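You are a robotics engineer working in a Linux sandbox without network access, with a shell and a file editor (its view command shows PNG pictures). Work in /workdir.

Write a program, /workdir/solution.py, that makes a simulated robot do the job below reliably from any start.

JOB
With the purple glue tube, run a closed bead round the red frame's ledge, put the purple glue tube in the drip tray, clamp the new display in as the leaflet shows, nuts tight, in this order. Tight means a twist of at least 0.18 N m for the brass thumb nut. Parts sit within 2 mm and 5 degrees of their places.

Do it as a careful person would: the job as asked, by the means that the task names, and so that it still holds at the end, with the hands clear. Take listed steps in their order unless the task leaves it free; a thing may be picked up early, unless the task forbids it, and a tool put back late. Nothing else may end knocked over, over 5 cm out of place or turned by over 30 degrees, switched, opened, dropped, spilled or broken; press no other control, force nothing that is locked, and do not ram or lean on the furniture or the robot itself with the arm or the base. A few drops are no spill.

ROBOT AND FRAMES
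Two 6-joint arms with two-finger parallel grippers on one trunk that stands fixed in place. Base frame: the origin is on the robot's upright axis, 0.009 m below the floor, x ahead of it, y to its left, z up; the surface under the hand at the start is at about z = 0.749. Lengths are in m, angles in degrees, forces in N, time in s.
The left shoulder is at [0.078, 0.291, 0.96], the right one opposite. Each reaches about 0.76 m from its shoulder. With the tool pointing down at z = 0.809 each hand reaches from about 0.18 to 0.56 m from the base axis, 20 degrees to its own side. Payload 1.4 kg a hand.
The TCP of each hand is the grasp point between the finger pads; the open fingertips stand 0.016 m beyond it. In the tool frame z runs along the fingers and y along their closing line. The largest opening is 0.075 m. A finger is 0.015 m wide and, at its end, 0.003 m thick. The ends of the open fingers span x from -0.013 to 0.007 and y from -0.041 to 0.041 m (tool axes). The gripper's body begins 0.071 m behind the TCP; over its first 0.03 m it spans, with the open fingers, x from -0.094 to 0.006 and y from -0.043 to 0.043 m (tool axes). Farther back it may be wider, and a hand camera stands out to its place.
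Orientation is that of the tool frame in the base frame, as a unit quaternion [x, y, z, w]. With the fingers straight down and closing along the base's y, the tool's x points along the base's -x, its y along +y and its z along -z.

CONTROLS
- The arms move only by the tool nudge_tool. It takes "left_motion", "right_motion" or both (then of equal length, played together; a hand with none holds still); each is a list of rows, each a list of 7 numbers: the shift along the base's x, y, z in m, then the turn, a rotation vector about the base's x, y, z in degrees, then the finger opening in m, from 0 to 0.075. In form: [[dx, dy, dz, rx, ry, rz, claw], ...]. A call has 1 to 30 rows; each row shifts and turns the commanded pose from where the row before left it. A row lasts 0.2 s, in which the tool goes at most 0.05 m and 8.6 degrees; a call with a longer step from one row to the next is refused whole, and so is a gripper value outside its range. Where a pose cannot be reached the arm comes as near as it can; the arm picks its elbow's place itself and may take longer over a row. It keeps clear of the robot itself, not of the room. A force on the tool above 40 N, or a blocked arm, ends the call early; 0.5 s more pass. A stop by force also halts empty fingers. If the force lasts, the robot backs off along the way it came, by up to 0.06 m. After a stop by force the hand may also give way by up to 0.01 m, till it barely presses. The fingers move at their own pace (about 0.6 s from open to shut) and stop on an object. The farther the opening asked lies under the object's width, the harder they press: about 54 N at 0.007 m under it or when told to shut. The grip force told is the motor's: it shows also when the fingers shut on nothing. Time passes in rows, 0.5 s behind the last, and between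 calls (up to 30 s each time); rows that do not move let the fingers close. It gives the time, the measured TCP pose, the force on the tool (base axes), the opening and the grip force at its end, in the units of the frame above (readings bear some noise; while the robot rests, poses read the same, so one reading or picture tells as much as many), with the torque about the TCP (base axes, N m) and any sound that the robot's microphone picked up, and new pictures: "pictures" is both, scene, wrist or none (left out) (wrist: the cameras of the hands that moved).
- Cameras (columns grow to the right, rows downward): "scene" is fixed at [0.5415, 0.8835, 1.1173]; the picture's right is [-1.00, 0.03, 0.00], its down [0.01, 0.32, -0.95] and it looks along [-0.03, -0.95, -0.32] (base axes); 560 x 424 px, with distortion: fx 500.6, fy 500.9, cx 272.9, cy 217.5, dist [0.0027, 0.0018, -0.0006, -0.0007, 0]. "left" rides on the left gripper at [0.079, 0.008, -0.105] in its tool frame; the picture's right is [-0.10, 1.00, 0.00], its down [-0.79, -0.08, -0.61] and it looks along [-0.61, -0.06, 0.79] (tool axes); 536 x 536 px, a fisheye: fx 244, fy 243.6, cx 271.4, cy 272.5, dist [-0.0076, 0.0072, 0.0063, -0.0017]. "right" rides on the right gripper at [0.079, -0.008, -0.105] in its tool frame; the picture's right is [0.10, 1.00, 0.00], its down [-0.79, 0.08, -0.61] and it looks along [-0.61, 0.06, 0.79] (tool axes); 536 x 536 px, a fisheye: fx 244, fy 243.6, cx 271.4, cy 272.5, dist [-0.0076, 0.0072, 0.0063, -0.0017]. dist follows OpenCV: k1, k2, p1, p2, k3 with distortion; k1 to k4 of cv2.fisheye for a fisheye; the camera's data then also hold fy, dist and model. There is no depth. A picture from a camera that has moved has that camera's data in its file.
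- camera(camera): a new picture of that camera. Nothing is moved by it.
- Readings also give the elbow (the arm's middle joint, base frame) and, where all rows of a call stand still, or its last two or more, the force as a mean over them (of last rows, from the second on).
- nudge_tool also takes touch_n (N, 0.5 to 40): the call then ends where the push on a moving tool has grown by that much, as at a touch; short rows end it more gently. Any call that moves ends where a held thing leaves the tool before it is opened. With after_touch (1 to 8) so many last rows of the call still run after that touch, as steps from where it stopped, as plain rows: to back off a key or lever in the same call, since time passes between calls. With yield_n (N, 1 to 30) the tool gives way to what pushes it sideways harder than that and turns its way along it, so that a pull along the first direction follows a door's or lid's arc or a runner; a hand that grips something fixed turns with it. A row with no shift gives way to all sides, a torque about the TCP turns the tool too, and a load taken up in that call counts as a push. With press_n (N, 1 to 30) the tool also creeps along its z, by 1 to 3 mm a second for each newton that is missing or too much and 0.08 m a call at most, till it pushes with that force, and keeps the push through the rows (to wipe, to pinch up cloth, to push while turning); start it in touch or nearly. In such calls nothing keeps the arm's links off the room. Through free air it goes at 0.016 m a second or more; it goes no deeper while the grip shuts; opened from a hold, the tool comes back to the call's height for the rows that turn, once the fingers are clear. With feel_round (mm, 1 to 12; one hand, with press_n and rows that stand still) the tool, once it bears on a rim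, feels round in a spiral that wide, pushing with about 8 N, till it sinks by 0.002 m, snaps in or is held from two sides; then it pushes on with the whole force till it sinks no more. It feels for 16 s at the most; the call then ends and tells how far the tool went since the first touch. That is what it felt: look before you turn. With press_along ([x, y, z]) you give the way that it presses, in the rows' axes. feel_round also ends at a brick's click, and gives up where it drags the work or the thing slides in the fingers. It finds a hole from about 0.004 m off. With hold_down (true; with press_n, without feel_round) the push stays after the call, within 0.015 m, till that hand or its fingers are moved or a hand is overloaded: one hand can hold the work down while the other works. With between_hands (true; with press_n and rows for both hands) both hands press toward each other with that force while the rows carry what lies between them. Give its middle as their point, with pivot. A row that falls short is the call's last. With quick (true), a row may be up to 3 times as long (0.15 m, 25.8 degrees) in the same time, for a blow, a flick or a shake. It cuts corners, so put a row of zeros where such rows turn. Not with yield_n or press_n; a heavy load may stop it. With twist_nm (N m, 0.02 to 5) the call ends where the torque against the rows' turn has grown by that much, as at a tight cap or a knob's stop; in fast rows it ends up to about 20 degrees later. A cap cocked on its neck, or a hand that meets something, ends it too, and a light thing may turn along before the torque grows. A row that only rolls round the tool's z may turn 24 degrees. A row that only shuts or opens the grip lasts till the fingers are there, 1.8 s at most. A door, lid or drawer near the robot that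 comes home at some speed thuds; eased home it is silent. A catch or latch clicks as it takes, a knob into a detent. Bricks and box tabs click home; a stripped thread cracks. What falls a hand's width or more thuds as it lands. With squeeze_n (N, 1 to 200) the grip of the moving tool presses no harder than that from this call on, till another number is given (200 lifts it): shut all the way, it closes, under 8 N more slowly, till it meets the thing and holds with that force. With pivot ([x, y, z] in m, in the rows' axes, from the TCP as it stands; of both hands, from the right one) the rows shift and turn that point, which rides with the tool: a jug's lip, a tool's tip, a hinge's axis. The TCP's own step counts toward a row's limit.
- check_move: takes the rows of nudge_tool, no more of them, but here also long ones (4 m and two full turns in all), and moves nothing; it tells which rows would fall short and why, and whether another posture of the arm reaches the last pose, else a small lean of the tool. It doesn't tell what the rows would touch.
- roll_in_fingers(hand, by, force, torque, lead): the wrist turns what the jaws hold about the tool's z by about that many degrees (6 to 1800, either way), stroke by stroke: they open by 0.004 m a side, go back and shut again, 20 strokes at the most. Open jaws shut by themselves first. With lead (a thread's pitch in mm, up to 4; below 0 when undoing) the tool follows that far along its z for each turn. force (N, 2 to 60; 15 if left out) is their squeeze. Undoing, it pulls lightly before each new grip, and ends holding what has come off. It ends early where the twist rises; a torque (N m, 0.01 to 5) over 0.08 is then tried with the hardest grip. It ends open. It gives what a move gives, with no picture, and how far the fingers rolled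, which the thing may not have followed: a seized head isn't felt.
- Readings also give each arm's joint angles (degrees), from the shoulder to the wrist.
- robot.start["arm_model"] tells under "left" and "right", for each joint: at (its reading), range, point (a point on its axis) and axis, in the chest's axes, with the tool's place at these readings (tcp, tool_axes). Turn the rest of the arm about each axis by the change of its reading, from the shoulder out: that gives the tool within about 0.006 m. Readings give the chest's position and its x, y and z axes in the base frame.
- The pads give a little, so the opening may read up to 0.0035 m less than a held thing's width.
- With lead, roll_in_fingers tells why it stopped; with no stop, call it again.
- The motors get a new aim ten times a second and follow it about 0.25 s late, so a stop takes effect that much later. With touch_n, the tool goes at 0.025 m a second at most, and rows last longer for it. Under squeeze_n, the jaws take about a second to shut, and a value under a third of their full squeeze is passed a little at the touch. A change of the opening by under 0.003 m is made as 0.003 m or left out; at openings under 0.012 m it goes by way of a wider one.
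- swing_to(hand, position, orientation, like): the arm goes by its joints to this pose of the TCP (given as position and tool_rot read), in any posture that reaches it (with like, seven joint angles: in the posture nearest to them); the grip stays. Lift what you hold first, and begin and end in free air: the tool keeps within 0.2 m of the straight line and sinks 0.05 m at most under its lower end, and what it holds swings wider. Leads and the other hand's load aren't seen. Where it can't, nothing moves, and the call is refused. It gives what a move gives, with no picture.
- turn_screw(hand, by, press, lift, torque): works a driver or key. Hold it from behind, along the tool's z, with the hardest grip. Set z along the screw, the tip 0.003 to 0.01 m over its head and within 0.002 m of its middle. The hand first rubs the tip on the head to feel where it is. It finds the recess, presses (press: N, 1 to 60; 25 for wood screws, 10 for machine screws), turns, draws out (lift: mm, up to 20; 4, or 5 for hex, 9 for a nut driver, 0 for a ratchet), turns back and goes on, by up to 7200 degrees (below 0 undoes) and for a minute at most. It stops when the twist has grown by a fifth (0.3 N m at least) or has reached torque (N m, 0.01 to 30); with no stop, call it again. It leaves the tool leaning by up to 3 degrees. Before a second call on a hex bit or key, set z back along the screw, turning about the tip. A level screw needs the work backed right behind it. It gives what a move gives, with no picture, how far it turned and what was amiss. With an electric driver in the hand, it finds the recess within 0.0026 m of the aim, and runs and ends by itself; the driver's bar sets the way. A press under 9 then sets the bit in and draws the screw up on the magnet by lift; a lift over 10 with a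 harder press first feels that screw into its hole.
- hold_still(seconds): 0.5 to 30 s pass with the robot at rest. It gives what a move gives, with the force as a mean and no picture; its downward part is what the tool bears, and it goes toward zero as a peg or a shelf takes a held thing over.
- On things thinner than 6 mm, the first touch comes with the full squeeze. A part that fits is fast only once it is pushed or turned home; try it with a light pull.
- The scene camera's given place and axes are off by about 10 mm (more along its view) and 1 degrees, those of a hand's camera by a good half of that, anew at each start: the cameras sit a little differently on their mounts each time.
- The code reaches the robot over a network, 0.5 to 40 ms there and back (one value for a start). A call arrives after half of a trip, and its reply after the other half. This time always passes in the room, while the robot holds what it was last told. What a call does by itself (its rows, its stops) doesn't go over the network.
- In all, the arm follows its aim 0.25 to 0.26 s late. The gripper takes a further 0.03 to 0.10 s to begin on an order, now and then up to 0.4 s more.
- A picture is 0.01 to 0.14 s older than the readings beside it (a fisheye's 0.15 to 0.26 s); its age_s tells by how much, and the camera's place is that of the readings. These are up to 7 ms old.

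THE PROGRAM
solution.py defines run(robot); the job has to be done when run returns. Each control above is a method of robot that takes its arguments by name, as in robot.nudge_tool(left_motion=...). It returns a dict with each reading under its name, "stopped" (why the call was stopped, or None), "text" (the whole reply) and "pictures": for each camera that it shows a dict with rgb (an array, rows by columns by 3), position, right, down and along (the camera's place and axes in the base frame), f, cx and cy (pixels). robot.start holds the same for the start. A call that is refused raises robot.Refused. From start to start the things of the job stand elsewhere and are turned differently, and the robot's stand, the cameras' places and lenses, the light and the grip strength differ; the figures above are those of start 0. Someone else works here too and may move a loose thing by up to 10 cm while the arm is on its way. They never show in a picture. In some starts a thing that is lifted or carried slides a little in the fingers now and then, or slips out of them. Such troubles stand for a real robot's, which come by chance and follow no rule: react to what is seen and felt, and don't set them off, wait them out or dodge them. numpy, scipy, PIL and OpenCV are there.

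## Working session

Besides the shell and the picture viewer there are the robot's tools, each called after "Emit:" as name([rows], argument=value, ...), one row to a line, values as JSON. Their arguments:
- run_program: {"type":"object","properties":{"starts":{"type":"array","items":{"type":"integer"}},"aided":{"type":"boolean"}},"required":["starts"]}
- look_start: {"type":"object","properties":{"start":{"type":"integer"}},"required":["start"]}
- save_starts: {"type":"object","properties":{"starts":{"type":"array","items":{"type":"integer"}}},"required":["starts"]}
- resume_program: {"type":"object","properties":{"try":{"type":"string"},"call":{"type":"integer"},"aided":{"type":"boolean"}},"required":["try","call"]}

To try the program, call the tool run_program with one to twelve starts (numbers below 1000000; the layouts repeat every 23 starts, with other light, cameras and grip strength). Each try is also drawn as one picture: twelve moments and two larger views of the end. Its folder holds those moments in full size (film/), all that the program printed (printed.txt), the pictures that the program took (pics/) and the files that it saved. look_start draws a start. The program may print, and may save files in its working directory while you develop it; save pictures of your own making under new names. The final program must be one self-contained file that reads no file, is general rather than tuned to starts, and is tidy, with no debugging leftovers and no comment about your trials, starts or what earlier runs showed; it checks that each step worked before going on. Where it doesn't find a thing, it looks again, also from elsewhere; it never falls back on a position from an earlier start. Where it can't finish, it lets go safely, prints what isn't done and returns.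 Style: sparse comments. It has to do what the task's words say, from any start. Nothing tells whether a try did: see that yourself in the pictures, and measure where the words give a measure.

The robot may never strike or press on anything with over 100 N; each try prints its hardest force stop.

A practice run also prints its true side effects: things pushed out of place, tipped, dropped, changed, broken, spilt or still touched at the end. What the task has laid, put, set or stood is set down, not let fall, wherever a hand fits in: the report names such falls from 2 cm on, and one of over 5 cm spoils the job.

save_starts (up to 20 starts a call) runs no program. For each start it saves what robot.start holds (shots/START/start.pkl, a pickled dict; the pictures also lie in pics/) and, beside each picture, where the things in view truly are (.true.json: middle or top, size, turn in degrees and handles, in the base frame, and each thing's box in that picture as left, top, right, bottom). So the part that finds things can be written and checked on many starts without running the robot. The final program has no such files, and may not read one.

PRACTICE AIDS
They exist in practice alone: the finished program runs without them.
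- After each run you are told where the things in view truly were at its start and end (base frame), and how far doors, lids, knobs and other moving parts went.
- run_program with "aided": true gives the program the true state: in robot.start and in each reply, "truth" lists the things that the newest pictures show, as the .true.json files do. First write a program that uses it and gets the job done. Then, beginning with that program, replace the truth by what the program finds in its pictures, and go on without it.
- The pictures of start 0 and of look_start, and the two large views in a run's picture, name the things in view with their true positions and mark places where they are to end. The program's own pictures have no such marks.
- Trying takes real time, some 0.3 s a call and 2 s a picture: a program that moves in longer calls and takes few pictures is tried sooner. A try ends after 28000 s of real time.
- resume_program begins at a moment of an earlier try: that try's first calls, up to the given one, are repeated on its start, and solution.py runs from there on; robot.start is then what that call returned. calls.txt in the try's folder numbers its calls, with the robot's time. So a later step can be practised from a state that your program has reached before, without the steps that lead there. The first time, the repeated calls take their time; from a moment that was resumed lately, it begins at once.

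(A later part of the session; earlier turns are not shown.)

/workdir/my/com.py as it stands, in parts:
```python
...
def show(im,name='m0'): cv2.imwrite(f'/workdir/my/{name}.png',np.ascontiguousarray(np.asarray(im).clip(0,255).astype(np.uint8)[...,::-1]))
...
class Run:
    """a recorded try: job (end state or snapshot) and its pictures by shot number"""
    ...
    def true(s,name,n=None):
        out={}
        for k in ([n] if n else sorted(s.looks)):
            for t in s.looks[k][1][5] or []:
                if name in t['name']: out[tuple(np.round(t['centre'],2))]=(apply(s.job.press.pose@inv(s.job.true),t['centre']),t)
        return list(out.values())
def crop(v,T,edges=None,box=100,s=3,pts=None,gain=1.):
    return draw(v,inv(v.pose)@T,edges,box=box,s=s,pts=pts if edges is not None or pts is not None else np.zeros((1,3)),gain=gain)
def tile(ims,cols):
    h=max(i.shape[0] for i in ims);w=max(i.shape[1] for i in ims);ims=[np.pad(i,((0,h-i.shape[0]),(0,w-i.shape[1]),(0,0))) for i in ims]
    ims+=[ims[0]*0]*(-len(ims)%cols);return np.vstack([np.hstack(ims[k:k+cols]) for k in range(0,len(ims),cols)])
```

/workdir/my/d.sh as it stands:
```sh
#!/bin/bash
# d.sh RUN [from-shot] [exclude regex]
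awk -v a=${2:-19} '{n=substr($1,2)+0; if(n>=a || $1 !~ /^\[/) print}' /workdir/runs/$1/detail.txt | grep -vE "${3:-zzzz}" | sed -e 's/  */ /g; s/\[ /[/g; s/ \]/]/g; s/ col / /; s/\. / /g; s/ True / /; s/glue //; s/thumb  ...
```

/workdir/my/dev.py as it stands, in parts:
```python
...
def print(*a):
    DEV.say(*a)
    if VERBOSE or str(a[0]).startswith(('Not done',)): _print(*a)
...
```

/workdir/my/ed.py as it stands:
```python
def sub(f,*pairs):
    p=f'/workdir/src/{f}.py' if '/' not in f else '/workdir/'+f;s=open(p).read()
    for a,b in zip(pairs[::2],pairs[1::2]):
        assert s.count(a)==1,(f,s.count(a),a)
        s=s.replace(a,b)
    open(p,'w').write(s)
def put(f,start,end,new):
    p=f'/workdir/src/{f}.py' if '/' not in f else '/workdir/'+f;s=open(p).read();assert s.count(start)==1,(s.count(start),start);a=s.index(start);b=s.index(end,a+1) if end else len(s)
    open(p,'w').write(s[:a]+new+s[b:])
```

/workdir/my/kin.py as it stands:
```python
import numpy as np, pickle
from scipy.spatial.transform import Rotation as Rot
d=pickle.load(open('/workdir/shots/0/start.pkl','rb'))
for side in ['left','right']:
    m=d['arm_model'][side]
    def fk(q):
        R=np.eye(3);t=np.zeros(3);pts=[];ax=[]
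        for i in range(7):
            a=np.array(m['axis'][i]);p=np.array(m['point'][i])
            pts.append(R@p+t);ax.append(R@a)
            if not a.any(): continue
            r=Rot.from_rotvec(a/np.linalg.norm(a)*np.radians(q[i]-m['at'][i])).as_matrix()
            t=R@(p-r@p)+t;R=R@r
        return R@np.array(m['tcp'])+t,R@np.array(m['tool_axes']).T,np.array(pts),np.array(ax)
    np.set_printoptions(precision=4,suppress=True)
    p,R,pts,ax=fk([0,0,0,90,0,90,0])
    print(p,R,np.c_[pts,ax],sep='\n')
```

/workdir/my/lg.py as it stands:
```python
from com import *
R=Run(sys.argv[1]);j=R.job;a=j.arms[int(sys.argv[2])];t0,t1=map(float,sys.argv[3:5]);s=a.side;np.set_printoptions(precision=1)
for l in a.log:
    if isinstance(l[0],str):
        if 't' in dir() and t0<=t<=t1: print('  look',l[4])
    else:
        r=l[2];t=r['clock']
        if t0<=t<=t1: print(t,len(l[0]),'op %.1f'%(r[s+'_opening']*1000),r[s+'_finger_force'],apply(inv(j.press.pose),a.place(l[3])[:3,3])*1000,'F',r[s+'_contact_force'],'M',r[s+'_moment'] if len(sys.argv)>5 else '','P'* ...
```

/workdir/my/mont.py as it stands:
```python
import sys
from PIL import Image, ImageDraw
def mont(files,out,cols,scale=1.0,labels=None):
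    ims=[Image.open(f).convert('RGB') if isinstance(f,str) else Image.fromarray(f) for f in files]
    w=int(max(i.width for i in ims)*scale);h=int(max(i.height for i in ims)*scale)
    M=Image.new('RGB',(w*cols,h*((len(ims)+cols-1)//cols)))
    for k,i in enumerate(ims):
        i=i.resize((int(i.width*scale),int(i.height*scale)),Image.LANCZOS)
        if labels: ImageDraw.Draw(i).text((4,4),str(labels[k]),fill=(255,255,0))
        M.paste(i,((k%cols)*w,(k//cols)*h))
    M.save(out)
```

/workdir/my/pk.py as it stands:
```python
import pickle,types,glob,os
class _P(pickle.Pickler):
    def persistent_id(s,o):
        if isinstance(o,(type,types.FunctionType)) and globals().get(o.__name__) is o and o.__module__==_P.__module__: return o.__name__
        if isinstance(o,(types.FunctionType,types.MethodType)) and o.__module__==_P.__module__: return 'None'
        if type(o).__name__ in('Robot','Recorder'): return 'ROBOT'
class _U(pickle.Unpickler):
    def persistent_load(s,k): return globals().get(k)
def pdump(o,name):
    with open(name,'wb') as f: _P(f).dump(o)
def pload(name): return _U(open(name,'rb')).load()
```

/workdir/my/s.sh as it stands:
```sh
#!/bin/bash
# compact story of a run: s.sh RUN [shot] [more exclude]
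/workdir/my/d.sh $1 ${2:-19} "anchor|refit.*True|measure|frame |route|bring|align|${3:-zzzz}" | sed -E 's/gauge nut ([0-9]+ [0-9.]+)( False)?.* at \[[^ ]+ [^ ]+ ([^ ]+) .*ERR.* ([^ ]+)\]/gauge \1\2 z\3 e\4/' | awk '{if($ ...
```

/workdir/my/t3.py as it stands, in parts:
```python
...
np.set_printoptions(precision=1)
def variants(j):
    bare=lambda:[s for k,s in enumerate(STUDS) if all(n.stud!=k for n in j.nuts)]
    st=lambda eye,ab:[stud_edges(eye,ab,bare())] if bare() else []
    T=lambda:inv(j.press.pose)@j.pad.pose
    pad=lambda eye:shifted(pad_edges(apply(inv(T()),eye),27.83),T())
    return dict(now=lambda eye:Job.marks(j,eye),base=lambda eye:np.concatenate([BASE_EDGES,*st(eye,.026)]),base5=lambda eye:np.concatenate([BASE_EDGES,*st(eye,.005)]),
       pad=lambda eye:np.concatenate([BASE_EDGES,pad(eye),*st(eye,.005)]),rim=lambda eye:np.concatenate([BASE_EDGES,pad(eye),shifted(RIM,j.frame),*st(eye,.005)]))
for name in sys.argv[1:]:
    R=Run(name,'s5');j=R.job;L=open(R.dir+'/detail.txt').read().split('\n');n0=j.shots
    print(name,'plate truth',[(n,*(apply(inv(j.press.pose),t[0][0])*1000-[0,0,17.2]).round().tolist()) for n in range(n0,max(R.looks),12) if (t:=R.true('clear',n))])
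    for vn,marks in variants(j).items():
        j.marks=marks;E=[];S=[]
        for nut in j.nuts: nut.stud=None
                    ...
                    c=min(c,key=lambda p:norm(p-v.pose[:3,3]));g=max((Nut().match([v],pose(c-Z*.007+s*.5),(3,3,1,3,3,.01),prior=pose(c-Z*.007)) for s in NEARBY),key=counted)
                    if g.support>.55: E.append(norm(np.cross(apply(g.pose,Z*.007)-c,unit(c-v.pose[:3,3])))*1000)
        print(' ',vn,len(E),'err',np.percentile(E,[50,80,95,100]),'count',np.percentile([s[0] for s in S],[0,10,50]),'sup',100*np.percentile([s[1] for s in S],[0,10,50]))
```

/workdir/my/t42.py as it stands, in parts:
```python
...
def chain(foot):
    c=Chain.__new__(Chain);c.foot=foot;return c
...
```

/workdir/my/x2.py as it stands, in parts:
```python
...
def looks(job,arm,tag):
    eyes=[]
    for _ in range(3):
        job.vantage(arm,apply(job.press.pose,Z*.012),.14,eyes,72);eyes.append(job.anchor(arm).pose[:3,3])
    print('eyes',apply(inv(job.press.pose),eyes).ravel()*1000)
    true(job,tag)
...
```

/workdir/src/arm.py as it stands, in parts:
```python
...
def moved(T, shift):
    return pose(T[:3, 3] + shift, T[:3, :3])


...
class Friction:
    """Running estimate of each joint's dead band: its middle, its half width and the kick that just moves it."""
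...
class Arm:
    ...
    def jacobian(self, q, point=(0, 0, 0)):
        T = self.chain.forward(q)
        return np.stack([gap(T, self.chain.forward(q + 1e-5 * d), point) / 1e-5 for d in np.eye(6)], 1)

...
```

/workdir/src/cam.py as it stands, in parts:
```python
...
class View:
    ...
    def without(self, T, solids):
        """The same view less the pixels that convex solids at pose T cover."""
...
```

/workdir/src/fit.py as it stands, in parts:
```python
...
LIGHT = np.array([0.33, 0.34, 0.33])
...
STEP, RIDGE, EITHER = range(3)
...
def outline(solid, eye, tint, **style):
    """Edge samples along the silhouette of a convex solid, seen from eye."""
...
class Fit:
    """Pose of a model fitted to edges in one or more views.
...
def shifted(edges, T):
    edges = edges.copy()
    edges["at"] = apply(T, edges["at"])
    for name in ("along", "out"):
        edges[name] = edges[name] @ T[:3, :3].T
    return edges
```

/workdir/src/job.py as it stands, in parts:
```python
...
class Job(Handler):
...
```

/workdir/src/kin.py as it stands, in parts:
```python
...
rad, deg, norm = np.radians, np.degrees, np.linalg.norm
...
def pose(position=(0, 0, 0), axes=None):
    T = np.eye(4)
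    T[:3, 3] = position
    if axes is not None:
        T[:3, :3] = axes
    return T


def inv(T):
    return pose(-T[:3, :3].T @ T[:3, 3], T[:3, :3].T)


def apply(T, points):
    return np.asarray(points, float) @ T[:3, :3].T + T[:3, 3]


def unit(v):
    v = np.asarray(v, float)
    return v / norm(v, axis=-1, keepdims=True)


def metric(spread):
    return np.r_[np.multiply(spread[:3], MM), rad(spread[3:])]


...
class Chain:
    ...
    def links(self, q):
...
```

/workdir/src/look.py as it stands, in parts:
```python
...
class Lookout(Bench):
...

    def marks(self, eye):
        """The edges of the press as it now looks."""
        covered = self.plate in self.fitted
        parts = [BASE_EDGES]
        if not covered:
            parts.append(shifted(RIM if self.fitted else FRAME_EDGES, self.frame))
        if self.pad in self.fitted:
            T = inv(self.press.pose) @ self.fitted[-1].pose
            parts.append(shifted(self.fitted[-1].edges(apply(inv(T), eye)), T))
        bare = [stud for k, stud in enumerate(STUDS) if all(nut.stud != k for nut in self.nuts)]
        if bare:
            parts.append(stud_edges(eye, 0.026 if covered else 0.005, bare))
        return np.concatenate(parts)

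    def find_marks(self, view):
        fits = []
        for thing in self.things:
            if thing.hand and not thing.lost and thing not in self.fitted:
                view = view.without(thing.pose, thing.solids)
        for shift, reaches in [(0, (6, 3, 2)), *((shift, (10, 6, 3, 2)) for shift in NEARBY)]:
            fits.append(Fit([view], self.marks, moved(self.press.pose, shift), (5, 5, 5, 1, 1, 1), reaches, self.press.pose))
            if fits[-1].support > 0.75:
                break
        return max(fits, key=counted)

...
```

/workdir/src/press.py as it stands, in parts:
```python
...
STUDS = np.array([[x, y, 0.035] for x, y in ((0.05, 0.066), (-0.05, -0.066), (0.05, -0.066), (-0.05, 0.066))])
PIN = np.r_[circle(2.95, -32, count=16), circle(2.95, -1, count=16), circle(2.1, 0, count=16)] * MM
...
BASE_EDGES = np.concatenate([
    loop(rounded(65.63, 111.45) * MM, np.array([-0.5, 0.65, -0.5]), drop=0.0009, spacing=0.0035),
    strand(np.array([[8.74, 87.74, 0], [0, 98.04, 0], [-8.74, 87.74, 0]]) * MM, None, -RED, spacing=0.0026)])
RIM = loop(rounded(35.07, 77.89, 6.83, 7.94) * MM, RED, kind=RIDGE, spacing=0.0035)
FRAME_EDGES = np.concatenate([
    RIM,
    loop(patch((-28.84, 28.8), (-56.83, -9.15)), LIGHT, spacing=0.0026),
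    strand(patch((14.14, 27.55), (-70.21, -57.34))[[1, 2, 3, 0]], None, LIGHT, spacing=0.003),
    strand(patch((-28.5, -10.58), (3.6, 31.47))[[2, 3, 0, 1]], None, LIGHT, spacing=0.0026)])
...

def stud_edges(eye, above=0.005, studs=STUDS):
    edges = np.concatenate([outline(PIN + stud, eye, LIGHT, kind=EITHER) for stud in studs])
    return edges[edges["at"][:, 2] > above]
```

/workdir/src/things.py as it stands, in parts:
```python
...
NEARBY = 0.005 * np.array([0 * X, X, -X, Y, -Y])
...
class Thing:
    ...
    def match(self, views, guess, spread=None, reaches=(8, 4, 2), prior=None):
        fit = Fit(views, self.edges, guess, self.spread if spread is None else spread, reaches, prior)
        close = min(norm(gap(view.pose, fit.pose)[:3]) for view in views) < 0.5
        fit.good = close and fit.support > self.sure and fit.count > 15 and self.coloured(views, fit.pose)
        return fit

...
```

```bash
cd /workdir; for r in 041_start8 041_start0; do echo $r; my/s.sh $r 92 "dose|choose|gripped|check|WEAK" | tail -52; done
```

```text
041_start8
[105] == step 5 the plate over the studs 795.2 cpu 45
[120] nut at [1.2 -0.3 -2.8]
[122] == step 6 nut 1 onto its stud 921.3 cpu 52
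[122] strokes left 21 30.0
 gauge 72 0.76 z30.3 e1.3 gauge 98 0.87 z30.2 e1.2 | 11 | 15 | 12 | 9 | 12 gauge 97 0.87 z28.6 e1.6 | 13 | 9 | 8 | 13 | 10 gauge 98 0.88 z26.6 e1.6 | 12 | 12 | 11 | 13 | 13 gauge 102 0.91 z24.5 e1.5 | 16 | 14 gauge 102 0.90 z23.8 e0.8
[128] == step 7 nut 1 down to the plate 1186.9 cpu 54
[145] nut at [0.9 -0.8 -4.4]
[147] == step 8 nut 2 onto its stud 1350.5 cpu 66
[147] strokes left 30 10.0
 gauge 66 0.68 z28.7 e-1.3 gauge 75 0.77 z28.8 e-1.2 | 8 | 9 | 10 | 11 gauge 65 0.68 z26.2 e-1.8 gauge 70 0.72 z26.2 e-1.8 | 14 | 17 | 12 | 11 gauge 67 0.69 z25.5 e-2.5 | 12 | 13 | 16 gauge 69 0.72 z24 e-4.
[153] == step 9 nut 2 down to the plate 1610.4 cpu 69
[156] refit nut 35 0.31 False d [5.4 -4.5 1 -0.2 -0 -0.] at [4.5 -293.3 -10.3 -0.2 -0 3.6] [62 79.] ERR [7.3 -10 -4.3]
[156] Setback: the nut is not where it was.
[167] nut at [-1.3 0.1 -0.8]
[167] Setback: the nut missed its stud.
[181] nut at [2.1 1.4 -0.2]
[181] Setback: the nut missed its stud.
[195] nut at [1.2 -0.3 -4.4]
[197] == step 10 nut 3 onto its stud 1856.2 cpu 97
[197] strokes left 16 40.0
 gauge 82 0.73 z28.6 e-0.4 gauge 94 0.83 z28.7 e-0.3 | 13 | 10 | 13 | 12 | 14 gauge 97 0.87 z27.1 e-0.9 | 18 | 15 | 17 | 13 | 11 gauge 101 0.90 z25.6 e-1.4 | 16 | 12 | 14 | 15 | 16 gauge 99 0.88 z24.1 e-0.9 | 13 gauge 105 0.94 z23.9 e-1.1 | 16 gauge 103 0.92 z23.6 e-0.4
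[204] == step 11 nut 3 down to the plate 2097.3 cpu 99
[208] spot nut 323 0.83 d [0 0 0 -0.2 -7.2 -0.] at [-1.6 -282.9 -6.8 -0 -7.2 3.8] [97 102.] ERR [0.4 0.3 -0.9]
[223] nut at [0.3 -1.3 -5.8]
[225] refit nut 60 0.27 False d [-2.3 1.6 0.2 0.4 0.6 0.] at [-52.4 67.4 29.2 0.2 0.6 -15.] [85 87.] ERR [3.7 -10.7 1.2]
[225] Setback: the nut is not where it was.
[229] spot nut 230 0.69 d [0 0 0 0 0 0.] at [-52.7 75.7 27.6 -18.2 -12.8 3.8] [75 80.] ERR [1.7 -0.2 -1.]
[246] nut at [0.9 0.1 -1.9]
[246] Setback: the nut missed its stud.
[256] nut at [1.1 0.1 -1.9]
[256] Setback: the nut missed its stud.
[264] nut at [1.1 0.3 -2.1]
[266] == step 12 nut 4 onto its stud 2436.9 cpu 145
[266] strokes left 30 0.0
 gauge 33 0.47 z29.1 e-0.9 gauge 63 0.65 z28.8 e-1.2 | 7 | 9 | 4 | 7 | 3 gauge 57 0.59 z25.4 e-1.6 | 7 | 11 gauge 54 0.56 z24.1 e-1.9
[270] == step 13 nut 4 down to the plate 2594.2 cpu 146
 gauge 78 0.81 z24.3 e1.3 | 47 F46 gauge 64 0.67 z24.3 e-3.7
[272] Setback: the fingers missed the nut.
 gauge 92 0.82 z24.1 e-0.9 | 24 22 29 28 22 16 26 32 31 42 F43 gauge 37 0.53 z24.4 e-1.6 | 33 30 33 28 27 31 34 34 F47 gauge 76 0.79 z24.2 e1.2 | 50 F47 gauge 67 0.71 z27.5 e0.5 | 5 8 7 8 7 5 6 2 4 5 8 12 17 19 22 26 35 F45 gauge 94 0.84 z23.8 e-0.2 | 22 28 31 30 36 F45 gauge 38 0.54 z24.8 e-1.2 | 34 F46 gauge 73 0.76 z24.2 e1.2 | 59 F47 gauge 68 0.72 z27.2 e0.2 | 14 21 23 26 34 F45 gauge 89 0.79 z23.9 e-0.1 | 28 34 
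[293] == step 14 the nuts tight 3077.0 cpu 157
041_start0
[104] nut at [0.5 -0.3 -4.5]
[106] == step 6 nut 1 onto its stud 707.5 cpu 49
[106] strokes left 23 20.0
 gauge 71 0.74 z29.3 e-0.7 gauge 90 0.94 z29.5 e-0.5 | 7 | 6 | 5 | 5 | 8 gauge 74 0.77 z30.5 e3.5 | 3 | 9 | 9 | 6 | 8 gauge 80 0.83 z28.7 e2.7 gauge 65 0.68 z27.2 e1.2 gauge 84 0.88 z28.6 e2.6 | 10 | 7 | 15 | 15 gauge 83 0.86 z27.2 e3.2 | 15 gauge 80 0.83 z25.4 e2.4
[114] == step 7 nut 1 down to the plate 989.0 cpu 52
[125] nut at [-0.3 -0.2 -3.3]
[127] == step 8 nut 2 onto its stud 1074.4 cpu 58
[127] strokes left 30 0.0
 gauge 42 0.60 z32.1 e2.1 gauge 70 0.72 z32.3 e2.3 | 1 | 6 | 2 | 2 | 6 gauge 70 0.72 z29 e2. | 4 | 10 | 15 | 11 gauge 42 0.60 z26.9 e1.9 gauge 69 0.72 z27.1 e2.1 | 17 | 15 gauge 74 0.76 z27 e2. | 12 | 9 gauge 74 0.76 z27 e2. | 17 gauge 42 0.60 z26.8 e1.8 gauge 73 0.75 z27.3 e2.3 gauge 41 0.59 z26.7 e1.7 gauge 71 0.74 z27.2 e2.2 | 20
[138] == step 9 nut 2 down to the plate False 1474.6 cpu 63
[138] Not done: nut 2 down to the plate
```

```bash
cd /workdir/my; cat > t1.py <<'E'
from com import *
np.set_printoptions(precision=1)
for name,ns in (('041_start17',range(94,124,2)),('041_start0',range(87,116,2))):
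  R=Run(name);j=R.job;last=None
  for n in ns:
    o=[]
    for k,h in (('clear',17.2),('rubber',4),('new display',1.5)):
        t=R.true(k,n)
        if t: o.append((k,(apply(inv(j.press.pose),t[0][0])*1000-[0,0,h]).round(1).tolist(),t[0][1].get('size'),t[0][1].get('tilt')))
    if o!=last: print(n,o)
    last=o
print(t[0][1])
E
python t1.py; python lg.py 041_start17 1 630 650
```

```text
94 [('clear', [1.1, 0.9, 32.8], [0.168, 0.124, 0.035], 0), ('rubber', [-1.0, 0.1, 8.0], [0.144, 0.056, 0.008], 0), ('new display', [-0.9, 1.1, 5.5], [0.068, 0.153, 0.003], 180)]
96 [('clear', [1.0, -0.1, 20.8], [0.168, 0.124, 0.035], 0), ('rubber', [-1.0, 0.1, 8.0], [0.144, 0.056, 0.008], 0), ('new display', [-0.9, 1.1, 5.5], [0.068, 0.153, 0.003], 180)]
98 [('clear', [1.0, -0.1, 18.8], [0.168, 0.124, 0.035], 0), ('rubber', [-1.0, 0.1, 8.0], [0.144, 0.056, 0.008], 0), ('new display', [-0.9, 1.1, 5.5], [0.068, 0.153, 0.003], 180)]
118 [('clear', [-0.0, 0.0, 15.8], [0.168, 0.124, 0.035], 0), ('rubber', [-2.0, -0.9, 8.0], [0.144, 0.056, 0.008], 0), ('new display', [-0.9, 1.1, 4.5], [0.068, 0.153, 0.003], 180)]
120 [('clear', [1.0, -0.1, 15.8], [0.168, 0.124, 0.035], 0), ('rubber', [-1.1, -0.9, 8.0], [0.144, 0.056, 0.008], 0), ('new display', [-0.0, 0.0, 4.5], [0.068, 0.153, 0.003], 180)]
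87 [('clear', [-0.1, 1.0, 30.8], [0.168, 0.124, 0.035], 1), ('rubber', [0.0, 0.0, 8.0], [0.144, 0.056, 0.008], 0), ('new display', [0.0, 0.0, 5.5], [0.068, 0.153, 0.003], 180)]
89 [('clear', [1.0, 0.1, 18.8], [0.168, 0.124, 0.035], 0), ('rubber', [0.0, 0.0, 8.0], [0.144, 0.056, 0.008], 0), ('new display', [0.0, 0.0, 5.5], [0.068, 0.153, 0.003], 180)]
109 [('clear', [0.0, 0.0, 15.8], [0.168, 0.124, 0.035], 0), ('rubber', [-1.0, -0.1, 8.0], [0.144, 0.056, 0.008], 0), ('new display', [-1.0, -0.1, 5.5], [0.068, 0.153, 0.003], 180)]
111 [('clear', [1.0, 0.1, 15.8], [0.168, 0.124, 0.035], 0), ('rubber', [0.0, 0.0, 8.0], [0.144, 0.056, 0.008], 0), ('new display', [0.1, -1.0, 5.5], [0.068, 0.153, 0.003], 180)]
113 [('clear', [-1.0, -0.1, 15.8], [0.168, 0.124, 0.035], 0), ('rubber', [-2.0, -0.2, 8.0], [0.144, 0.056, 0.008], 0), ('new display', [-1.0, -0.1, 5.5], [0.068, 0.153, 0.003], 180)]
115 [('clear', [1.0, 0.1, 16.8], [0.168, 0.124, 0.035], 2), ('rubber', [-1.0, -0.1, 8.0], [0.144, 0.056, 0.008], 0), ('new display', [0.1, -1.0, 5.5], [0.068, 0.153, 0.003], 180)]
{'name': 'new display', 'centre': [0.506, 0.076, 0.767], 'size': [0.068, 0.153, 0.003], 'yaw': 174.0, 'tilt': 180, 'foot_top_z': [0.765, 0.768]}
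630.1 4 op 29.4 33.3 [-0.9 -0.7 64.9] F [-1.6, -0.6, -1.7] M  P
631.4 4 op 29.4 32.8 [-0.8 -0.6 64. ] F [-3.8, -2.6, -2.5] M  P
632.7 4 op 29.4 32.6 [-0.8 -0.6 64. ] F [-3.0, -1.7, -2.6] M  P
  look 94
637.0 2 op 29.4 32.9 [-0.5 -0.8 61.5] F [1.3, 1.0, -0.9] M  
637.9 2 op 29.4 33.0 [-0.9 -0.7 59.6] F [1.0, 1.0, -0.6] M  
638.8 2 op 29.4 33.0 [-0.8 -0.7 58.9] F [0.9, 0.0, 0.4] M  
639.8 2 op 29.4 33.5 [-0.9 -0.7 57.6] F [1.0, -0.2, -1.0] M  
640.7 2 op 29.4 32.5 [-1.  -0.8 55.2] F [-0.3, 0.2, -0.2] M  
641.6 2 op 29.4 32.8 [-1.3 -0.9 51.4] F [0.9, -0.3, -0.5] M  
  look 96
645.9 3 op 43.2 0.1 [ 0.3  0.1 52.9] F [-0.1, 0.1, -0.9] M  
648.0 8 op 43.2 0.0 [ 0.2 -0.7 87.9] F [0.4, 0.1, -1.7] M  
  look 98
```

```bash
cd /workdir/my; python - <<'E'
from ed import *
sub('my/t3.py',"for vn,marks in variants(j).items():","for vn,marks in [x for x in variants(j).items() if x[0] in os.environ.get('V','pad').split(',')]:",
"E.append(norm(np.cross(apply(g.pose,Z*.007)-c,unit(c-v.pose[:3,3])))*1000)","E.append(norm(np.cross(apply(g.pose,Z*.007)-c,unit(c-v.pose[:3,3])))*1000);W.append((E[-1],n,v,marks(apply(inv(j.press.pose),v.pose[:3,3]))))",
"E=[];S=[]","E=[];S=[];W=[]",
"    print(name,'plate truth'","    0 and print(name,'plate truth'")
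open('t3.py','a').write('''        W.sort(key=lambda w:-w[0]);print('   ',[(w[1],round(float(w[0]),1)) for w in W[:12]])
        show(tile([crop(w[2],j.press.pose,w[3],box=None,s=1) for w in W[:4:2]],2),'w'+name)
''')
E
(python t3.py 041_start0 > /tmp/a.txt 2>&1 &  python t3.py 041_start8 > /tmp/b.txt 2>&1; wait); cat /tmp/a.txt /tmp/b.txt; python -c "
import cv2,numpy as np
cv2.imwrite('m0.png',np.vstack([cv2.imread('w041_start%d.png'%k) for k in (0,8)]))"
```

```text
  pad 34 err [1.  1.8 4.  4.7] count [135. 150. 208.] sup [47.2 50.3 60.1]
    [(106, 4.7), (113, 4.3), (109, 3.8), (114, 1.9), (135, 1.8), (138, 1.8), (136, 1.8), (137, 1.8), (110, 1.5), (112, 1.4), (111, 1.3), (123, 1.2)]
  pad 130 err [0.9 1.3 2.7 3.9] count [107.  167.7 229.5] sup [41.3 46.3 59. ]
    [(269, 3.9), (270, 3.8), (125, 3.2), (127, 3.2), (126, 3.2), (268, 3.2), (122, 2.8), (124, 2.5), (267, 2.3), (123, 2.2), (274, 2.1), (200, 1.9)]
```

View /workdir/my/m0.png

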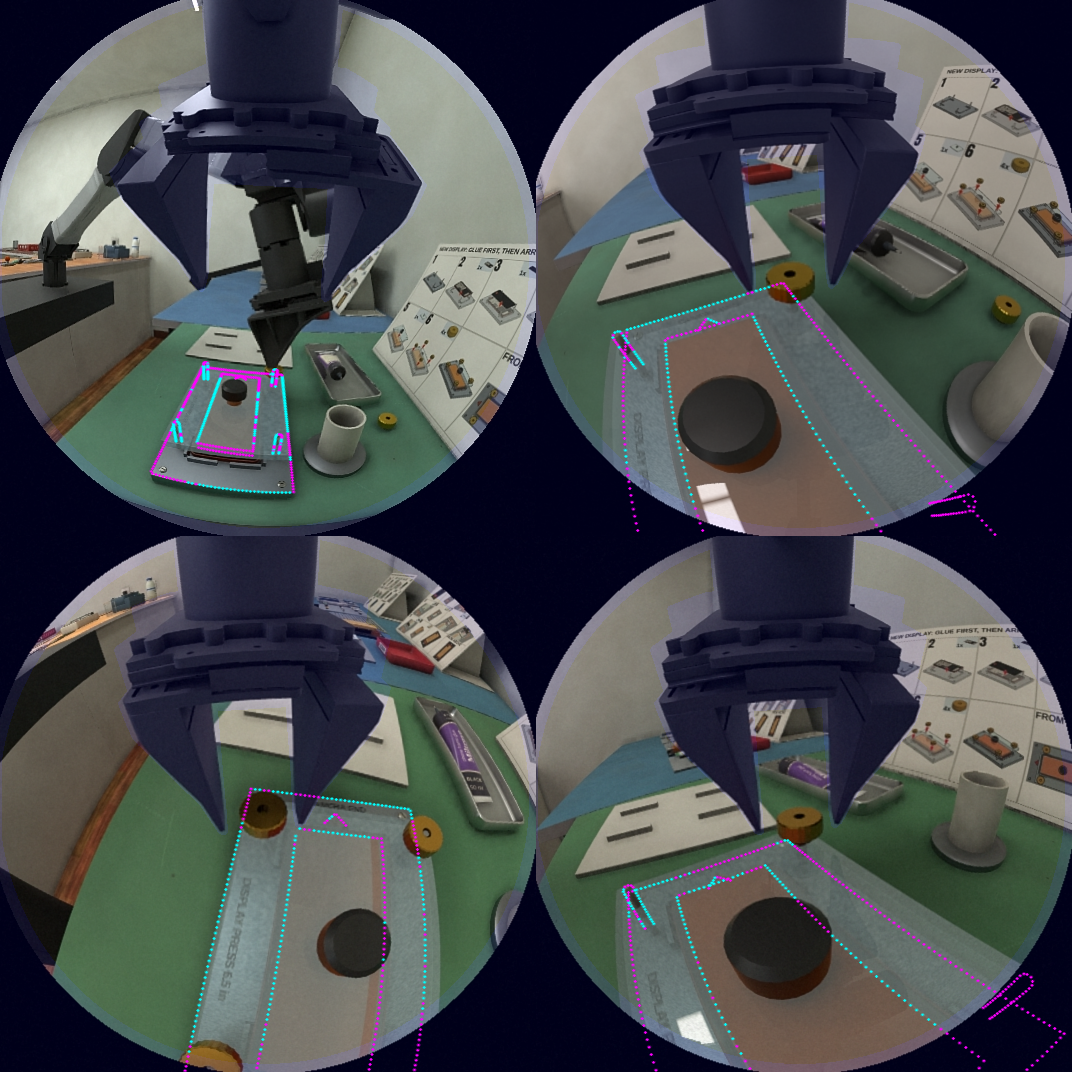

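```bash
cd /workdir/my; python - <<'E'
from ed import *
put('look','    def marks(self, eye):','    def find_marks','''    def marks(self, eye):
        """The edges of the press as it now looks."""
        parts = [BASE_EDGES]
        if self.plate not in self.fitted:
            parts.append(shifted(RIM if self.fitted else FRAME_EDGES, self.frame))
        for thing in self.fitted[1:]:
            T = inv(self.press.pose) @ thing.pose
            parts.append(shifted(thing.edges(apply(inv(T), eye)), T))
        parts += [stud_edges(eye, stud) for k, stud in enumerate(STUDS) if all(nut.stud != k for nut in self.nuts)]
        return np.concatenate(parts)

''')
put('press','def stud_edges',None,'''def stud_edges(eye, stud):
    edges = outline(PIN + stud, eye, LIGHT, kind=EITHER)
    return edges[edges["at"][:, 2] > 0.005]
''')
put('my/t3.py','def variants','for name in','''Thing.hand=None
def fm2(self,view):
    for thing in self.things:
        if thing.hand and not thing.lost and thing not in self.fitted:
            view = view.without(thing.pose, thing.solids)
    P=self.press.pose;sp=(5,5,5,1,1,1)
    fit=Fit([view], self.marks, P, sp, (6,3,2), P)
    if fit.support>.75: return fit
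    fit=max([fit,*(Fit([view], self.marks, moved(P, s), sp, (10,6,3,2), P) for s in NEARBY)],key=counted)
    for _ in range(3):
        b=max((Fit([view],self.marks,moved(fit.pose,s*.002),sp,(2.5,2,2),P) for s in np.r_[np.eye(3),-np.eye(3)]),key=counted)
        if b.count<1.02*fit.count: break
        fit=b
    return fit
def variants(j):
    return dict(all=lambda v:Job.find_marks(j,v),pol=lambda v:fm2(j,v))
''')
sub('my/t3.py',"j.marks=marks;","j.find_marks=marks;j.fitted=j.fitted[:3];","marks(apply(inv","j.marks(apply(inv",
"            if (m:=re.match(r'\\[(\\d+)\\] (anchor","""            if (m:=re.match(r'\\[(\\d+)\\] == step \\d+ thumb nut (\\d) down to the plate True',l)): k=int(m[2])-1;j.nuts[k].pose=j.press.pose@pose(STUDS[k]-Z*.011);j.fitted.append(j.nuts[k])
            if (m:=re.match(r'\\[(\\d+)\\] (anchor""")
E
export V=all,pol; (python t3.py 040_start11 041_start0 > /tmp/a.txt 2>&1 &  python t3.py 040_start21 041_start17 > /tmp/b.txt 2>&1; wait); cat /tmp/a.txt /tmp/b.txt; grep -n stud_edges ../src/*.py
```

```text
  all 58 err [0.8 1.1 1.3 1.5] count [228.  324.5 415.5] sup [48.6 53.2 67.7]
    [(126, 1.5), (128, 1.4), (194, 1.3), (125, 1.3), (202, 1.3), (127, 1.3), (198, 1.3), (168, 1.2), (199, 1.2), (167, 1.1), (130, 1.1), (203, 1.1)]
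  pol 58 err [0.8 1.1 1.3 1.5] count [231.  324.5 419.5] sup [48.3 53.5 67.6]
    [(126, 1.5), (128, 1.4), (194, 1.3), (125, 1.3), (202, 1.3), (127, 1.3), (198, 1.3), (168, 1.2), (199, 1.2), (167, 1.1), (130, 1.1), (203, 1.1)]
  all 34 err [0.7 1.2 2.5 3.5] count [233. 247. 309.] sup [45.7 53.  59.1]
    [(109, 3.5), (113, 3.3), (112, 2.1), (114, 2.0), (132, 1.9), (110, 1.9), (107, 1.2), (129, 1.2), (108, 1.1), (111, 1.0), (96, 0.9), (130, 0.9)]
  pol 34 err [0.7 1.2 2.5 3.5] count [232. 252. 312.] sup [48.7 52.7 59.1]
    [(109, 3.5), (113, 3.3), (112, 2.1), (114, 2.0), (110, 1.9), (132, 1.8), (107, 1.2), (129, 1.2), (108, 1.1), (111, 1.0), (128, 0.9), (96, 0.9)]
  all 111 err [0.6 0.9 1.2 2.2] count [243. 309. 411.] sup [39.7 49.4 57.5]
    [(135, 2.2), (137, 2.2), (133, 2.2), (141, 2.2), (139, 2.1), (147, 1.3), (145, 1.2), (107, 1.2), (146, 1.1), (143, 1.1), (215, 1.1), (106, 1.0)]
  pol 111 err [0.7 1.  1.8 2.3] count [263.  310.8 417. ] sup [40.5 52.8 59.2]
    [(139, 2.3), (135, 2.2), (137, 2.2), (144, 2.2), (133, 2.2), (141, 2.2), (176, 1.5), (233, 1.3), (147, 1.3), (145, 1.2), (213, 1.2), (219, 1.1)]
  all 72 err [0.8 1.  2.1 3.8] count [264. 359. 467.] sup [45.8 48.6 53.6]
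    [(156, 3.8), (157, 2.5), (143, 2.1), (154, 2.1), (155, 2.1), (147, 2.0), (129, 1.8), (152, 1.8), (145, 1.8), (153, 1.4), (200, 1.3), (196, 1.2)]
  pol 72 err [0.8 1.1 2.2 2.5] count [280.  371.5 479. ] sup [47.8 48.8 54.9]
    [(157, 2.5), (156, 2.5), (127, 2.3), (129, 2.2), (155, 2.1), (143, 2.1), (147, 2.0), (145, 1.8), (154, 1.5), (152, 1.4), (153, 1.3), (200, 1.2)]
../src/look.py:121:        parts += [stud_edges(eye, stud) for k, stud in enumerate(STUDS) if all(nut.stud != k for nut in self.nuts)]
../src/press.py:27:def stud_edges(eye, stud):
```

```bash
cd /workdir/my; python lg.py 041_start17 1 1440 1530 | grep -B14 -A3 "look 155" | cut -c1-100 | head -50;  python lg.py 041_start17 1 1440 1560 | grep -A22 "look 154" | cut -c1-100
```

```text
1494.7 4 op 41.9 0.0 [ 61.7 -63.5  60. ] F [4.3, 2.7, 0.6] M  P
1496.2 4 op 41.9 0.0 [ 60.1 -64.1  55.2] F [3.8, 1.8, -0.4] M  P
1497.6 4 op 25.4 8.3 [ 58.3 -65.2  55.1] F [-3.7, -1.2, -0.2] M  
1503.9 29 op 24.8 13.8 [ 54.2 -62.1  54.7] F [-2.9, -1.7, 0.4] M  
1504.8 2 op 41.6 0.0 [ 53.9 -62.4  54.6] F [2.2, 0.8, -0.4] M  
1511.0 28 op 41.6 0.0 [ 60.6 -68.1  54.5] F [3.6, 2.0, 0.2] M  
1512.3 4 op 41.6 0.1 [ 56.1 -66.9  53.4] F [-3.6, -1.5, -0.9] M  P
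1514.0 4 op 17.8 0.0 [ 56.7 -67.2  61.9] F [-2.4, -0.3, 0.4] M  
1515.1 3 op 31.7 0.1 [ 58.5 -66.7  62.1] F [-1.7, -0.1, -1.5] M  
1517.4 9 op 31.7 0.1 [ 50.4 -70.1  90.8] F [2.7, 1.7, 0.3] M  
1518.3 2 op 31.7 0.1 [ 49.7 -70.3  89.2] F [0.4, 0.1, -0.9] M  
1519.5 2 op 31.7 0.0 [ 48.5 -70.9  88.2] F [-5.0, -1.5, 0.1] M  
1520.4 2 op 31.7 0.0 [ 46.2 -71.9  80.1] F [2.1, 1.4, 0.6] M  
1522.3 6 op 41.9 0.1 [ 59.3 -70.7  71.8] F [-1.8, -0.5, -0.2] M  
  look 155
1525.4 7 op 41.9 0.1 [ 57.4 -69.3  51. ] F [-0.6, -1.0, -0.4] M  
  look 156
1528.0 4 op 41.9 0.0 [ 55.7 -67.3  52.2] F [-4.0, -1.0, -1.3] M  P
  look 154
1492.0 4 op 41.9 0.1 [ 58.8 -64.9  50.8] F [-2.5, -0.5, -1.5] M  P
1493.4 4 op 41.9 0.2 [ 62.1 -63.1  60.8] F [1.5, 0.9, -0.3] M  P
1494.7 4 op 41.9 0.0 [ 61.7 -63.5  60. ] F [4.3, 2.7, 0.6] M  P
1496.2 4 op 41.9 0.0 [ 60.1 -64.1  55.2] F [3.8, 1.8, -0.4] M  P
1497.6 4 op 25.4 8.3 [ 58.3 -65.2  55.1] F [-3.7, -1.2, -0.2] M  
1503.9 29 op 24.8 13.8 [ 54.2 -62.1  54.7] F [-2.9, -1.7, 0.4] M  
1504.8 2 op 41.6 0.0 [ 53.9 -62.4  54.6] F [2.2, 0.8, -0.4] M  
1511.0 28 op 41.6 0.0 [ 60.6 -68.1  54.5] F [3.6, 2.0, 0.2] M  
1512.3 4 op 41.6 0.1 [ 56.1 -66.9  53.4] F [-3.6, -1.5, -0.9] M  P
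1514.0 4 op 17.8 0.0 [ 56.7 -67.2  61.9] F [-2.4, -0.3, 0.4] M  
1515.1 3 op 31.7 0.1 [ 58.5 -66.7  62.1] F [-1.7, -0.1, -1.5] M  
1517.4 9 op 31.7 0.1 [ 50.4 -70.1  90.8] F [2.7, 1.7, 0.3] M  
1518.3 2 op 31.7 0.1 [ 49.7 -70.3  89.2] F [0.4, 0.1, -0.9] M  
1519.5 2 op 31.7 0.0 [ 48.5 -70.9  88.2] F [-5.0, -1.5, 0.1] M  
1520.4 2 op 31.7 0.0 [ 46.2 -71.9  80.1] F [2.1, 1.4, 0.6] M  
1522.3 6 op 41.9 0.1 [ 59.3 -70.7  71.8] F [-1.8, -0.5, -0.2] M  
  look 155
1525.4 7 op 41.9 0.1 [ 57.4 -69.3  51. ] F [-0.6, -1.0, -0.4] M  
  look 156
1528.0 4 op 41.9 0.0 [ 55.7 -67.3  52.2] F [-4.0, -1.0, -1.3] M  P
1529.3 4 op 41.9 0.0 [ 56.1 -66.4  54.5] F [-4.5, -1.5, -0.5] M  P
1530.7 4 op 41.9 0.0 [ 56.9 -65.8  55.4] F [-0.8, -0.6, 0.4] M  P
```

```bash
cd /workdir/my; cat > t1.py <<'E'
from com import *
np.set_printoptions(precision=1)
R=Run('041_start17');a=R.job.arms[1];p=None
for l in a.log:
    if not isinstance(l[0],str):
        t=l[2]['clock']
        if 1478<t<1516: print(t,len(l[0]),'q',deg(l[3]),'went',deg(l[3]-p),'lag',deg(l[0][-1]-l[3]),'kick',deg(l[0][1]-l[0][0]) if len(l)>4 else '')
        p=l[3]
E
python t1.py | sed 's/  */ /g'
```

```text
1481.5 29 q [ 24.4 72. -60.1 74.9 -7.7 93. ] went [ -2.6 -0.2 0.5 -0.7 -20.3 191.9] lag [-0.2 2. -6.6 5. 0.7 1.1] kick 
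1482.4 2 q [ 24.4 72. -60.1 75.2 -7.8 93.3] went [ 0. -0. 0. 0.3 -0.1 0.3] lag [-0.1 1.4 -5.3 2.7 0.2 -0.4] kick 
1488.5 28 q [ 26.7 71.9 -62. 77. 12.4 -98.1] went [ 2.3 -0.1 -1.9 1.8 20.2 -191.4] lag [ 0.1 2.3 -4.9 3.1 -0.5 -1.3] kick 
1492.0 4 q [ 27. 71.9 -59.9 74.9 12.6 -99.4] went [ 0.3 -0. 2.1 -2.1 0.2 -1.3] lag [-0.1 1.4 -6.9 4.1 0.2 -0. ] kick [ 0. 0. 2.5 -1.8 1. -1.1]
1493.4 4 q [ 27. 71.9 -62.2 76.2 12.7 -99.4] went [ 0. 0. -2.3 1.3 0. -0. ] lag [-0.1 1.3 -3.9 2.3 0.4 0.2] kick [ 0. 0. -1.6 2.2 0.6 0.7]
1494.7 4 q [ 27. 71.8 -61.9 76.1 12.6 -99.3] went [ 0. -0. 0.3 -0.1 -0.1 0.1] lag [-0.1 1.4 -5.2 2.9 0.2 -0.3] kick [ 0. 0. 1.7 0. 0. -0.6]
1496.2 4 q [ 27. 71.9 -60.9 75.5 12.7 -99.3] went [ 0. 0. 1. -0.6 0.1 -0. ] lag [-0.1 1.3 -5.7 3.4 0.3 -0. ] kick [0. 0. 2. 0. 0.6 0. ]
1497.6 4 q [ 27. 71.9 -60.9 76. 12.6 -99.3] went [ 0. 0. -0. 0.5 -0.1 -0. ] lag [-0.1 1.3 -5.2 2.3 0.2 -0. ] kick 
1503.9 29 q [ 24.4 71.2 -59.3 74.7 -7.6 92.9] went [ -2.6 -0.6 1.6 -1.3 -20.2 192.3] lag [-0.1 2.6 -7.2 4.8 0.6 0.9] kick 
1504.8 2 q [ 24.3 71.2 -59.3 74.8 -7.6 93. ] went [-0. -0. 0. 0. 0. 0.] lag [-0.1 1.3 -5.3 2.8 0. -0.1] kick 
1511.0 28 q [ 26.6 71.4 -59.8 74.9 12.4 -98.3] went [ 2.3 0.2 -0.5 0.1 20. -191.3] lag [ 0.1 2.6 -6.9 4.9 -0.6 -1.3] kick 
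1512.3 4 q [ 26.9 71.4 -59.6 75.7 12.5 -99.4] went [ 0.3 -0. 0.2 0.8 0.1 -1.1] lag [ 0.6 1.4 -5.3 3.1 -0.1 0.5] kick [ 0. 0. 1.2 1.1 0. -2.4]
1514.0 4 q [ 26.9 71.3 -61.4 77.3 12.3 -99.3] went [ 0. -0.1 -1.8 1.6 -0.2 0. ] lag [-0. 1.4 -3.7 1.3 0.3 0. ] kick 
1515.1 3 q [ 26.9 71.3 -61.3 76.9 12.2 -99.3] went [ 0. -0.1 0.1 -0.5 -0.1 0. ] lag [-0. 1.4 -5.6 3.4 0.2 0. ] kick 
```

```bash
cd /workdir/my; sed -n 45,111p ../src/kin.py; cat > t1.py <<'E'
from com import *
np.set_printoptions(precision=1)
for name in ('041_start17','041_start8','041_start0','040_start11','040_start21'):
  R=Run(name)
  for a in R.job.arms:
    D=[]
    for l in a.log:
      if not isinstance(l[0],str):
        r=lambda q:norm(a.chain.links(q)[0][2]-a.chain.links(q)[0][0])
        D.append((l[2]['clock'],deg(l[3][2]),(r(l[0][-1])-r(l[3]))*1000,deg(l[0][-1][2]-l[3][2])))
    D=np.array(D);print(name,a.side,*[f'{lo}:{np.median(D[m,2]):.1f}mm/{np.median(D[m,3]):.1f}' for lo in range(-70,0,10) if (m:=(D[:,1]>lo)&(D[:,1]<lo+10)).sum()>3])
E
python t1.py; grep -h ">>" ../runs/041_start17/detail.txt | head
```

```text
    return np.asarray(points, float) @ T[:3, :3].T + T[:3, 3]


def unit(v):
    v = np.asarray(v, float)
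    return v / norm(v, axis=-1, keepdims=True)


def metric(spread):
    return np.r_[np.multiply(spread[:3], MM), rad(spread[3:])]


def wrap(angle, period=2 * np.pi):
    return (angle + period / 2) % period - period / 2


# -------------------------------------------------------------- kinematics

class Chain:
    """Closed-form kinematics of one arm: yaw, three pitches, wrist yaw, roll."""

    SHOULDER, UPPER, FORE, FORE_UP, WRIST, HAND, CRANK = 0.02, 0.264, 0.245, 0.06, 0.074, 0.1662, 0.044
    TOOL = np.array([[0.0, 0, 1], [0, 1, 0], [-1, 0, 0]])
    LOW = rad([-140, -80, -72, -86, -86, -116])
    HIGH = rad([140, 112, 80, 86, 86, 116])

    def __init__(self, side, start):
        self.side = side
        self.sign = np.array([-1, 1, 1, 1, 1, -1] if side == "left" else [1, 1, 1, 1, -1, 1])
        points = start["arm_model"][side]["point"]
        self.foot = np.array([*points[0][:2], points[1][2]]) + start["chest position"]

    def joints(self, reply):
        told = np.delete(reply[self.side + "_joint angles"], 2) - [0, 0, 90, 0, 90, 0]
        return rad(told) * self.sign

    def links(self, q):
        R = rot(Z * q[0])
        shoulder = self.foot + R[:, 0] * self.SHOULDER
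        R = R @ rot(Y * q[1])
        elbow = shoulder + R[:, 2] * self.UPPER
        R = R @ rot(Y * q[2])
        wrist = elbow + R @ [self.FORE, 0, self.FORE_UP]
        R = R @ rot(Y * q[3])
        knuckle = wrist + R[:, 0] * self.WRIST
        R = R @ rot(Z * q[4]) @ rot(X * q[5])
        return [shoulder, elbow, wrist, knuckle], pose(knuckle + R @ [self.HAND, 0, -self.CRANK], R @ self.TOOL)

    def forward(self, q):
        return self.links(q)[1]

    def inverse(self, T):
        w = T[:3, 3] - self.HAND * T[:3, 2] - self.CRANK * T[:3, 0] - self.foot
        yaw = math.atan2(w[1], w[0])
        M = rot(-Z * yaw) @ T[:3, :3] @ self.TOOL.T
        pitch = math.atan2(-M[2, 0], M[0, 0])
        r = math.hypot(w[0], w[1]) - self.SHOULDER - self.WRIST * math.cos(pitch)
        h = w[2] + self.WRIST * math.sin(pitch)
        fore = math.hypot(self.FORE, self.FORE_UP)
        c = (r * r + h * h - self.UPPER ** 2 - fore ** 2) / (2 * self.UPPER * fore)
        if abs(c) > 1:
            return None
        bend = math.acos(c)
        lift = math.atan2(r, h) - math.atan2(fore * math.sin(bend), self.UPPER + fore * c)
        elbow = bend - math.atan2(self.FORE, self.FORE_UP)
        return np.array([yaw, lift, elbow, pitch - lift - elbow,
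                         math.asin(np.clip(M[1, 0], -1, 1)), math.atan2(-M[1, 2], M[1, 1])])
041_start17 left -70:-0.6mm/1.0 -60:0.0mm/-0.0 -50:0.3mm/-0.2 -40:-0.1mm/0.1 -30:-0.6mm/0.3 -20:-0.2mm/0.1 -10:0.2mm/-0.1
041_start17 right -70:2.7mm/-5.5 -60:3.3mm/-5.1 -40:0.1mm/-0.1 -30:4.5mm/-2.3 -20:1.2mm/-0.5 -10:2.1mm/-0.8
041_start8 left -60:0.1mm/-0.2 -50:1.1mm/-0.9 -40:0.6mm/-0.4 -30:-0.0mm/0.0 -20:2.6mm/-1.1 -10:1.7mm/-0.6
041_start8 right -50:0.8mm/-0.7 -40:-2.1mm/1.4 -30:2.0mm/-1.0 -20:-1.2mm/0.5 -10:0.7mm/-0.3
041_start0 left -60:-0.5mm/0.6 -50:0.2mm/-0.2 -40:-0.8mm/0.5 -30:-0.4mm/0.2 -20:-0.4mm/0.2 -10:0.9mm/-0.4
041_start0 right -40:1.1mm/-0.7
040_start11 left -40:-4.6mm/2.6 -30:-4.3mm/2.3 -20:-1.4mm/0.6 -10:-0.9mm/0.3
040_start11 right -40:2.9mm/-1.9 -30:2.0mm/-1.0 -20:2.2mm/-0.9
040_start21 left -40:0.2mm/-0.1 -30:-0.6mm/0.3 -20:0.3mm/-0.1 -10:-1.4mm/0.5
040_start21 right -60:0.3mm/-0.4 -50:-2.4mm/2.0 -40:0.5mm/-0.3 -30:1.3mm/-0.6 -20:-0.3mm/0.1 -10:2.1mm/-0.8
```

```bash
cd /workdir/my; cat > t1.py <<'E'
from com import *
np.set_printoptions(precision=1)
for name in ('041_start17','040_start11','041_start8'):
  R=Run(name)
  for a in R.job.arms:
    D=[];p=None
    for l in a.log:
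      if not isinstance(l[0],str):
        if p is not None:
            went=l[3]-p;ok=(abs(went)>rad(.6))&(len(l)==4)&(len(l[0])>4)
            if len(l[0])>4: ok&=np.sign(l[0][-1]-l[0][-5])==np.sign(went)
            J=np.linalg.inv(a.jacobian(l[3]));r=l[0][-1]-l[3]-Friction.USUAL[0]-np.sign(went)*Friction.USUAL[1]
            D+=[(l[2]['clock'],*J[k],r[k]) for k in range(6) if ok[k]]
        p=l[3]
    D=np.array(D);print(name,a.side)
    for c in np.array_split(D,4):
        S=metric([5,5,5,1,1,1]);x=least_squares(lambda x:np.r_[(c[:,1:7]@(x*S)-c[:,7])/rad(.3),x],np.zeros(6),loss='soft_l1').x
        print('  ',int(c[-1,0]),x*[5,5,5,1,1,1],end='')
    print()
E
python t1.py| sed 's/  */ /g'; grep -c "joints allow" ../runs/041_start17/calls.txt; sed -n 500,502p ../runs/041_start17/calls.txt | cut -c1-300
```

```text
041_start17 left
 258 [ 0.2 -0.1 -0.2 0. -0.1 0. ] 496 [ 0. 0.4 1.4 0. -0.1 0.1] 844 [-0.7 1.4 1.9 0.1 -0. 0.4] 1762 [-0.3 2.5 1.8 -0. 0.1 0.1]
041_start17 right
 542 [ 0.2 -0.6 -1. -0. 0. -0. ] 1169 [ 1.7 1. 0.9 0. -0.3 -0.1] 1539 [ 1.9 2.9 5.7 0.3 -0. 0.2] 1825 [ 1.5 2.6 5.9 0. 0.1 -0.1]
040_start11 left
 591 [ 0. 0.5 1.5 -0. -0.4 0.1] 1456 [-1.5 1.3 0.6 -0.2 0. 0.1] 2007 [-5.5 3.7 -1. 0.1 0. -0.3] 2219 [-6.5 3.2 -1.3 0. 0.1 -0.7]
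040_start11 right
 261 [ 1.1 -0.2 0.4 -0.2 -0.1 -0.1] 507 [ 1.5 -0.5 -0.3 -0.1 -0.3 -0.1] 860 [ 3.4 -0.8 -2.2 0.1 -0.1 -0.2] 1771 [ 1.9 -1. -1.8 -0.1 0. -0.1]
041_start8 left
 524 [-0.1 1. 1.2 -0.1 -0.2 0.1] 1610 [-1.2 -0.6 1.2 -0.2 0.1 -0.1] 2476 [ 1.6 1.1 0. -0.1 0.2 0.2] 3082 [ 2.6 1.9 2.3 0.1 -0. 0.1]
041_start8 right
 226 [ 0.4 -0.3 -0.7 -0.1 0.1 -0.1] 720 [ 1.3 0.6 1.2 0.2 -0.2 -0.3] 1863 [-3.1 3.3 4.8 -0.2 -0.5 0.1] 2449 [-6.7 1.3 0.1 -0. 0.6 -1.1]
0
500 671.8 s nudge_tool
501 673.1 s nudge_tool
502 674.1 s hold_still
```

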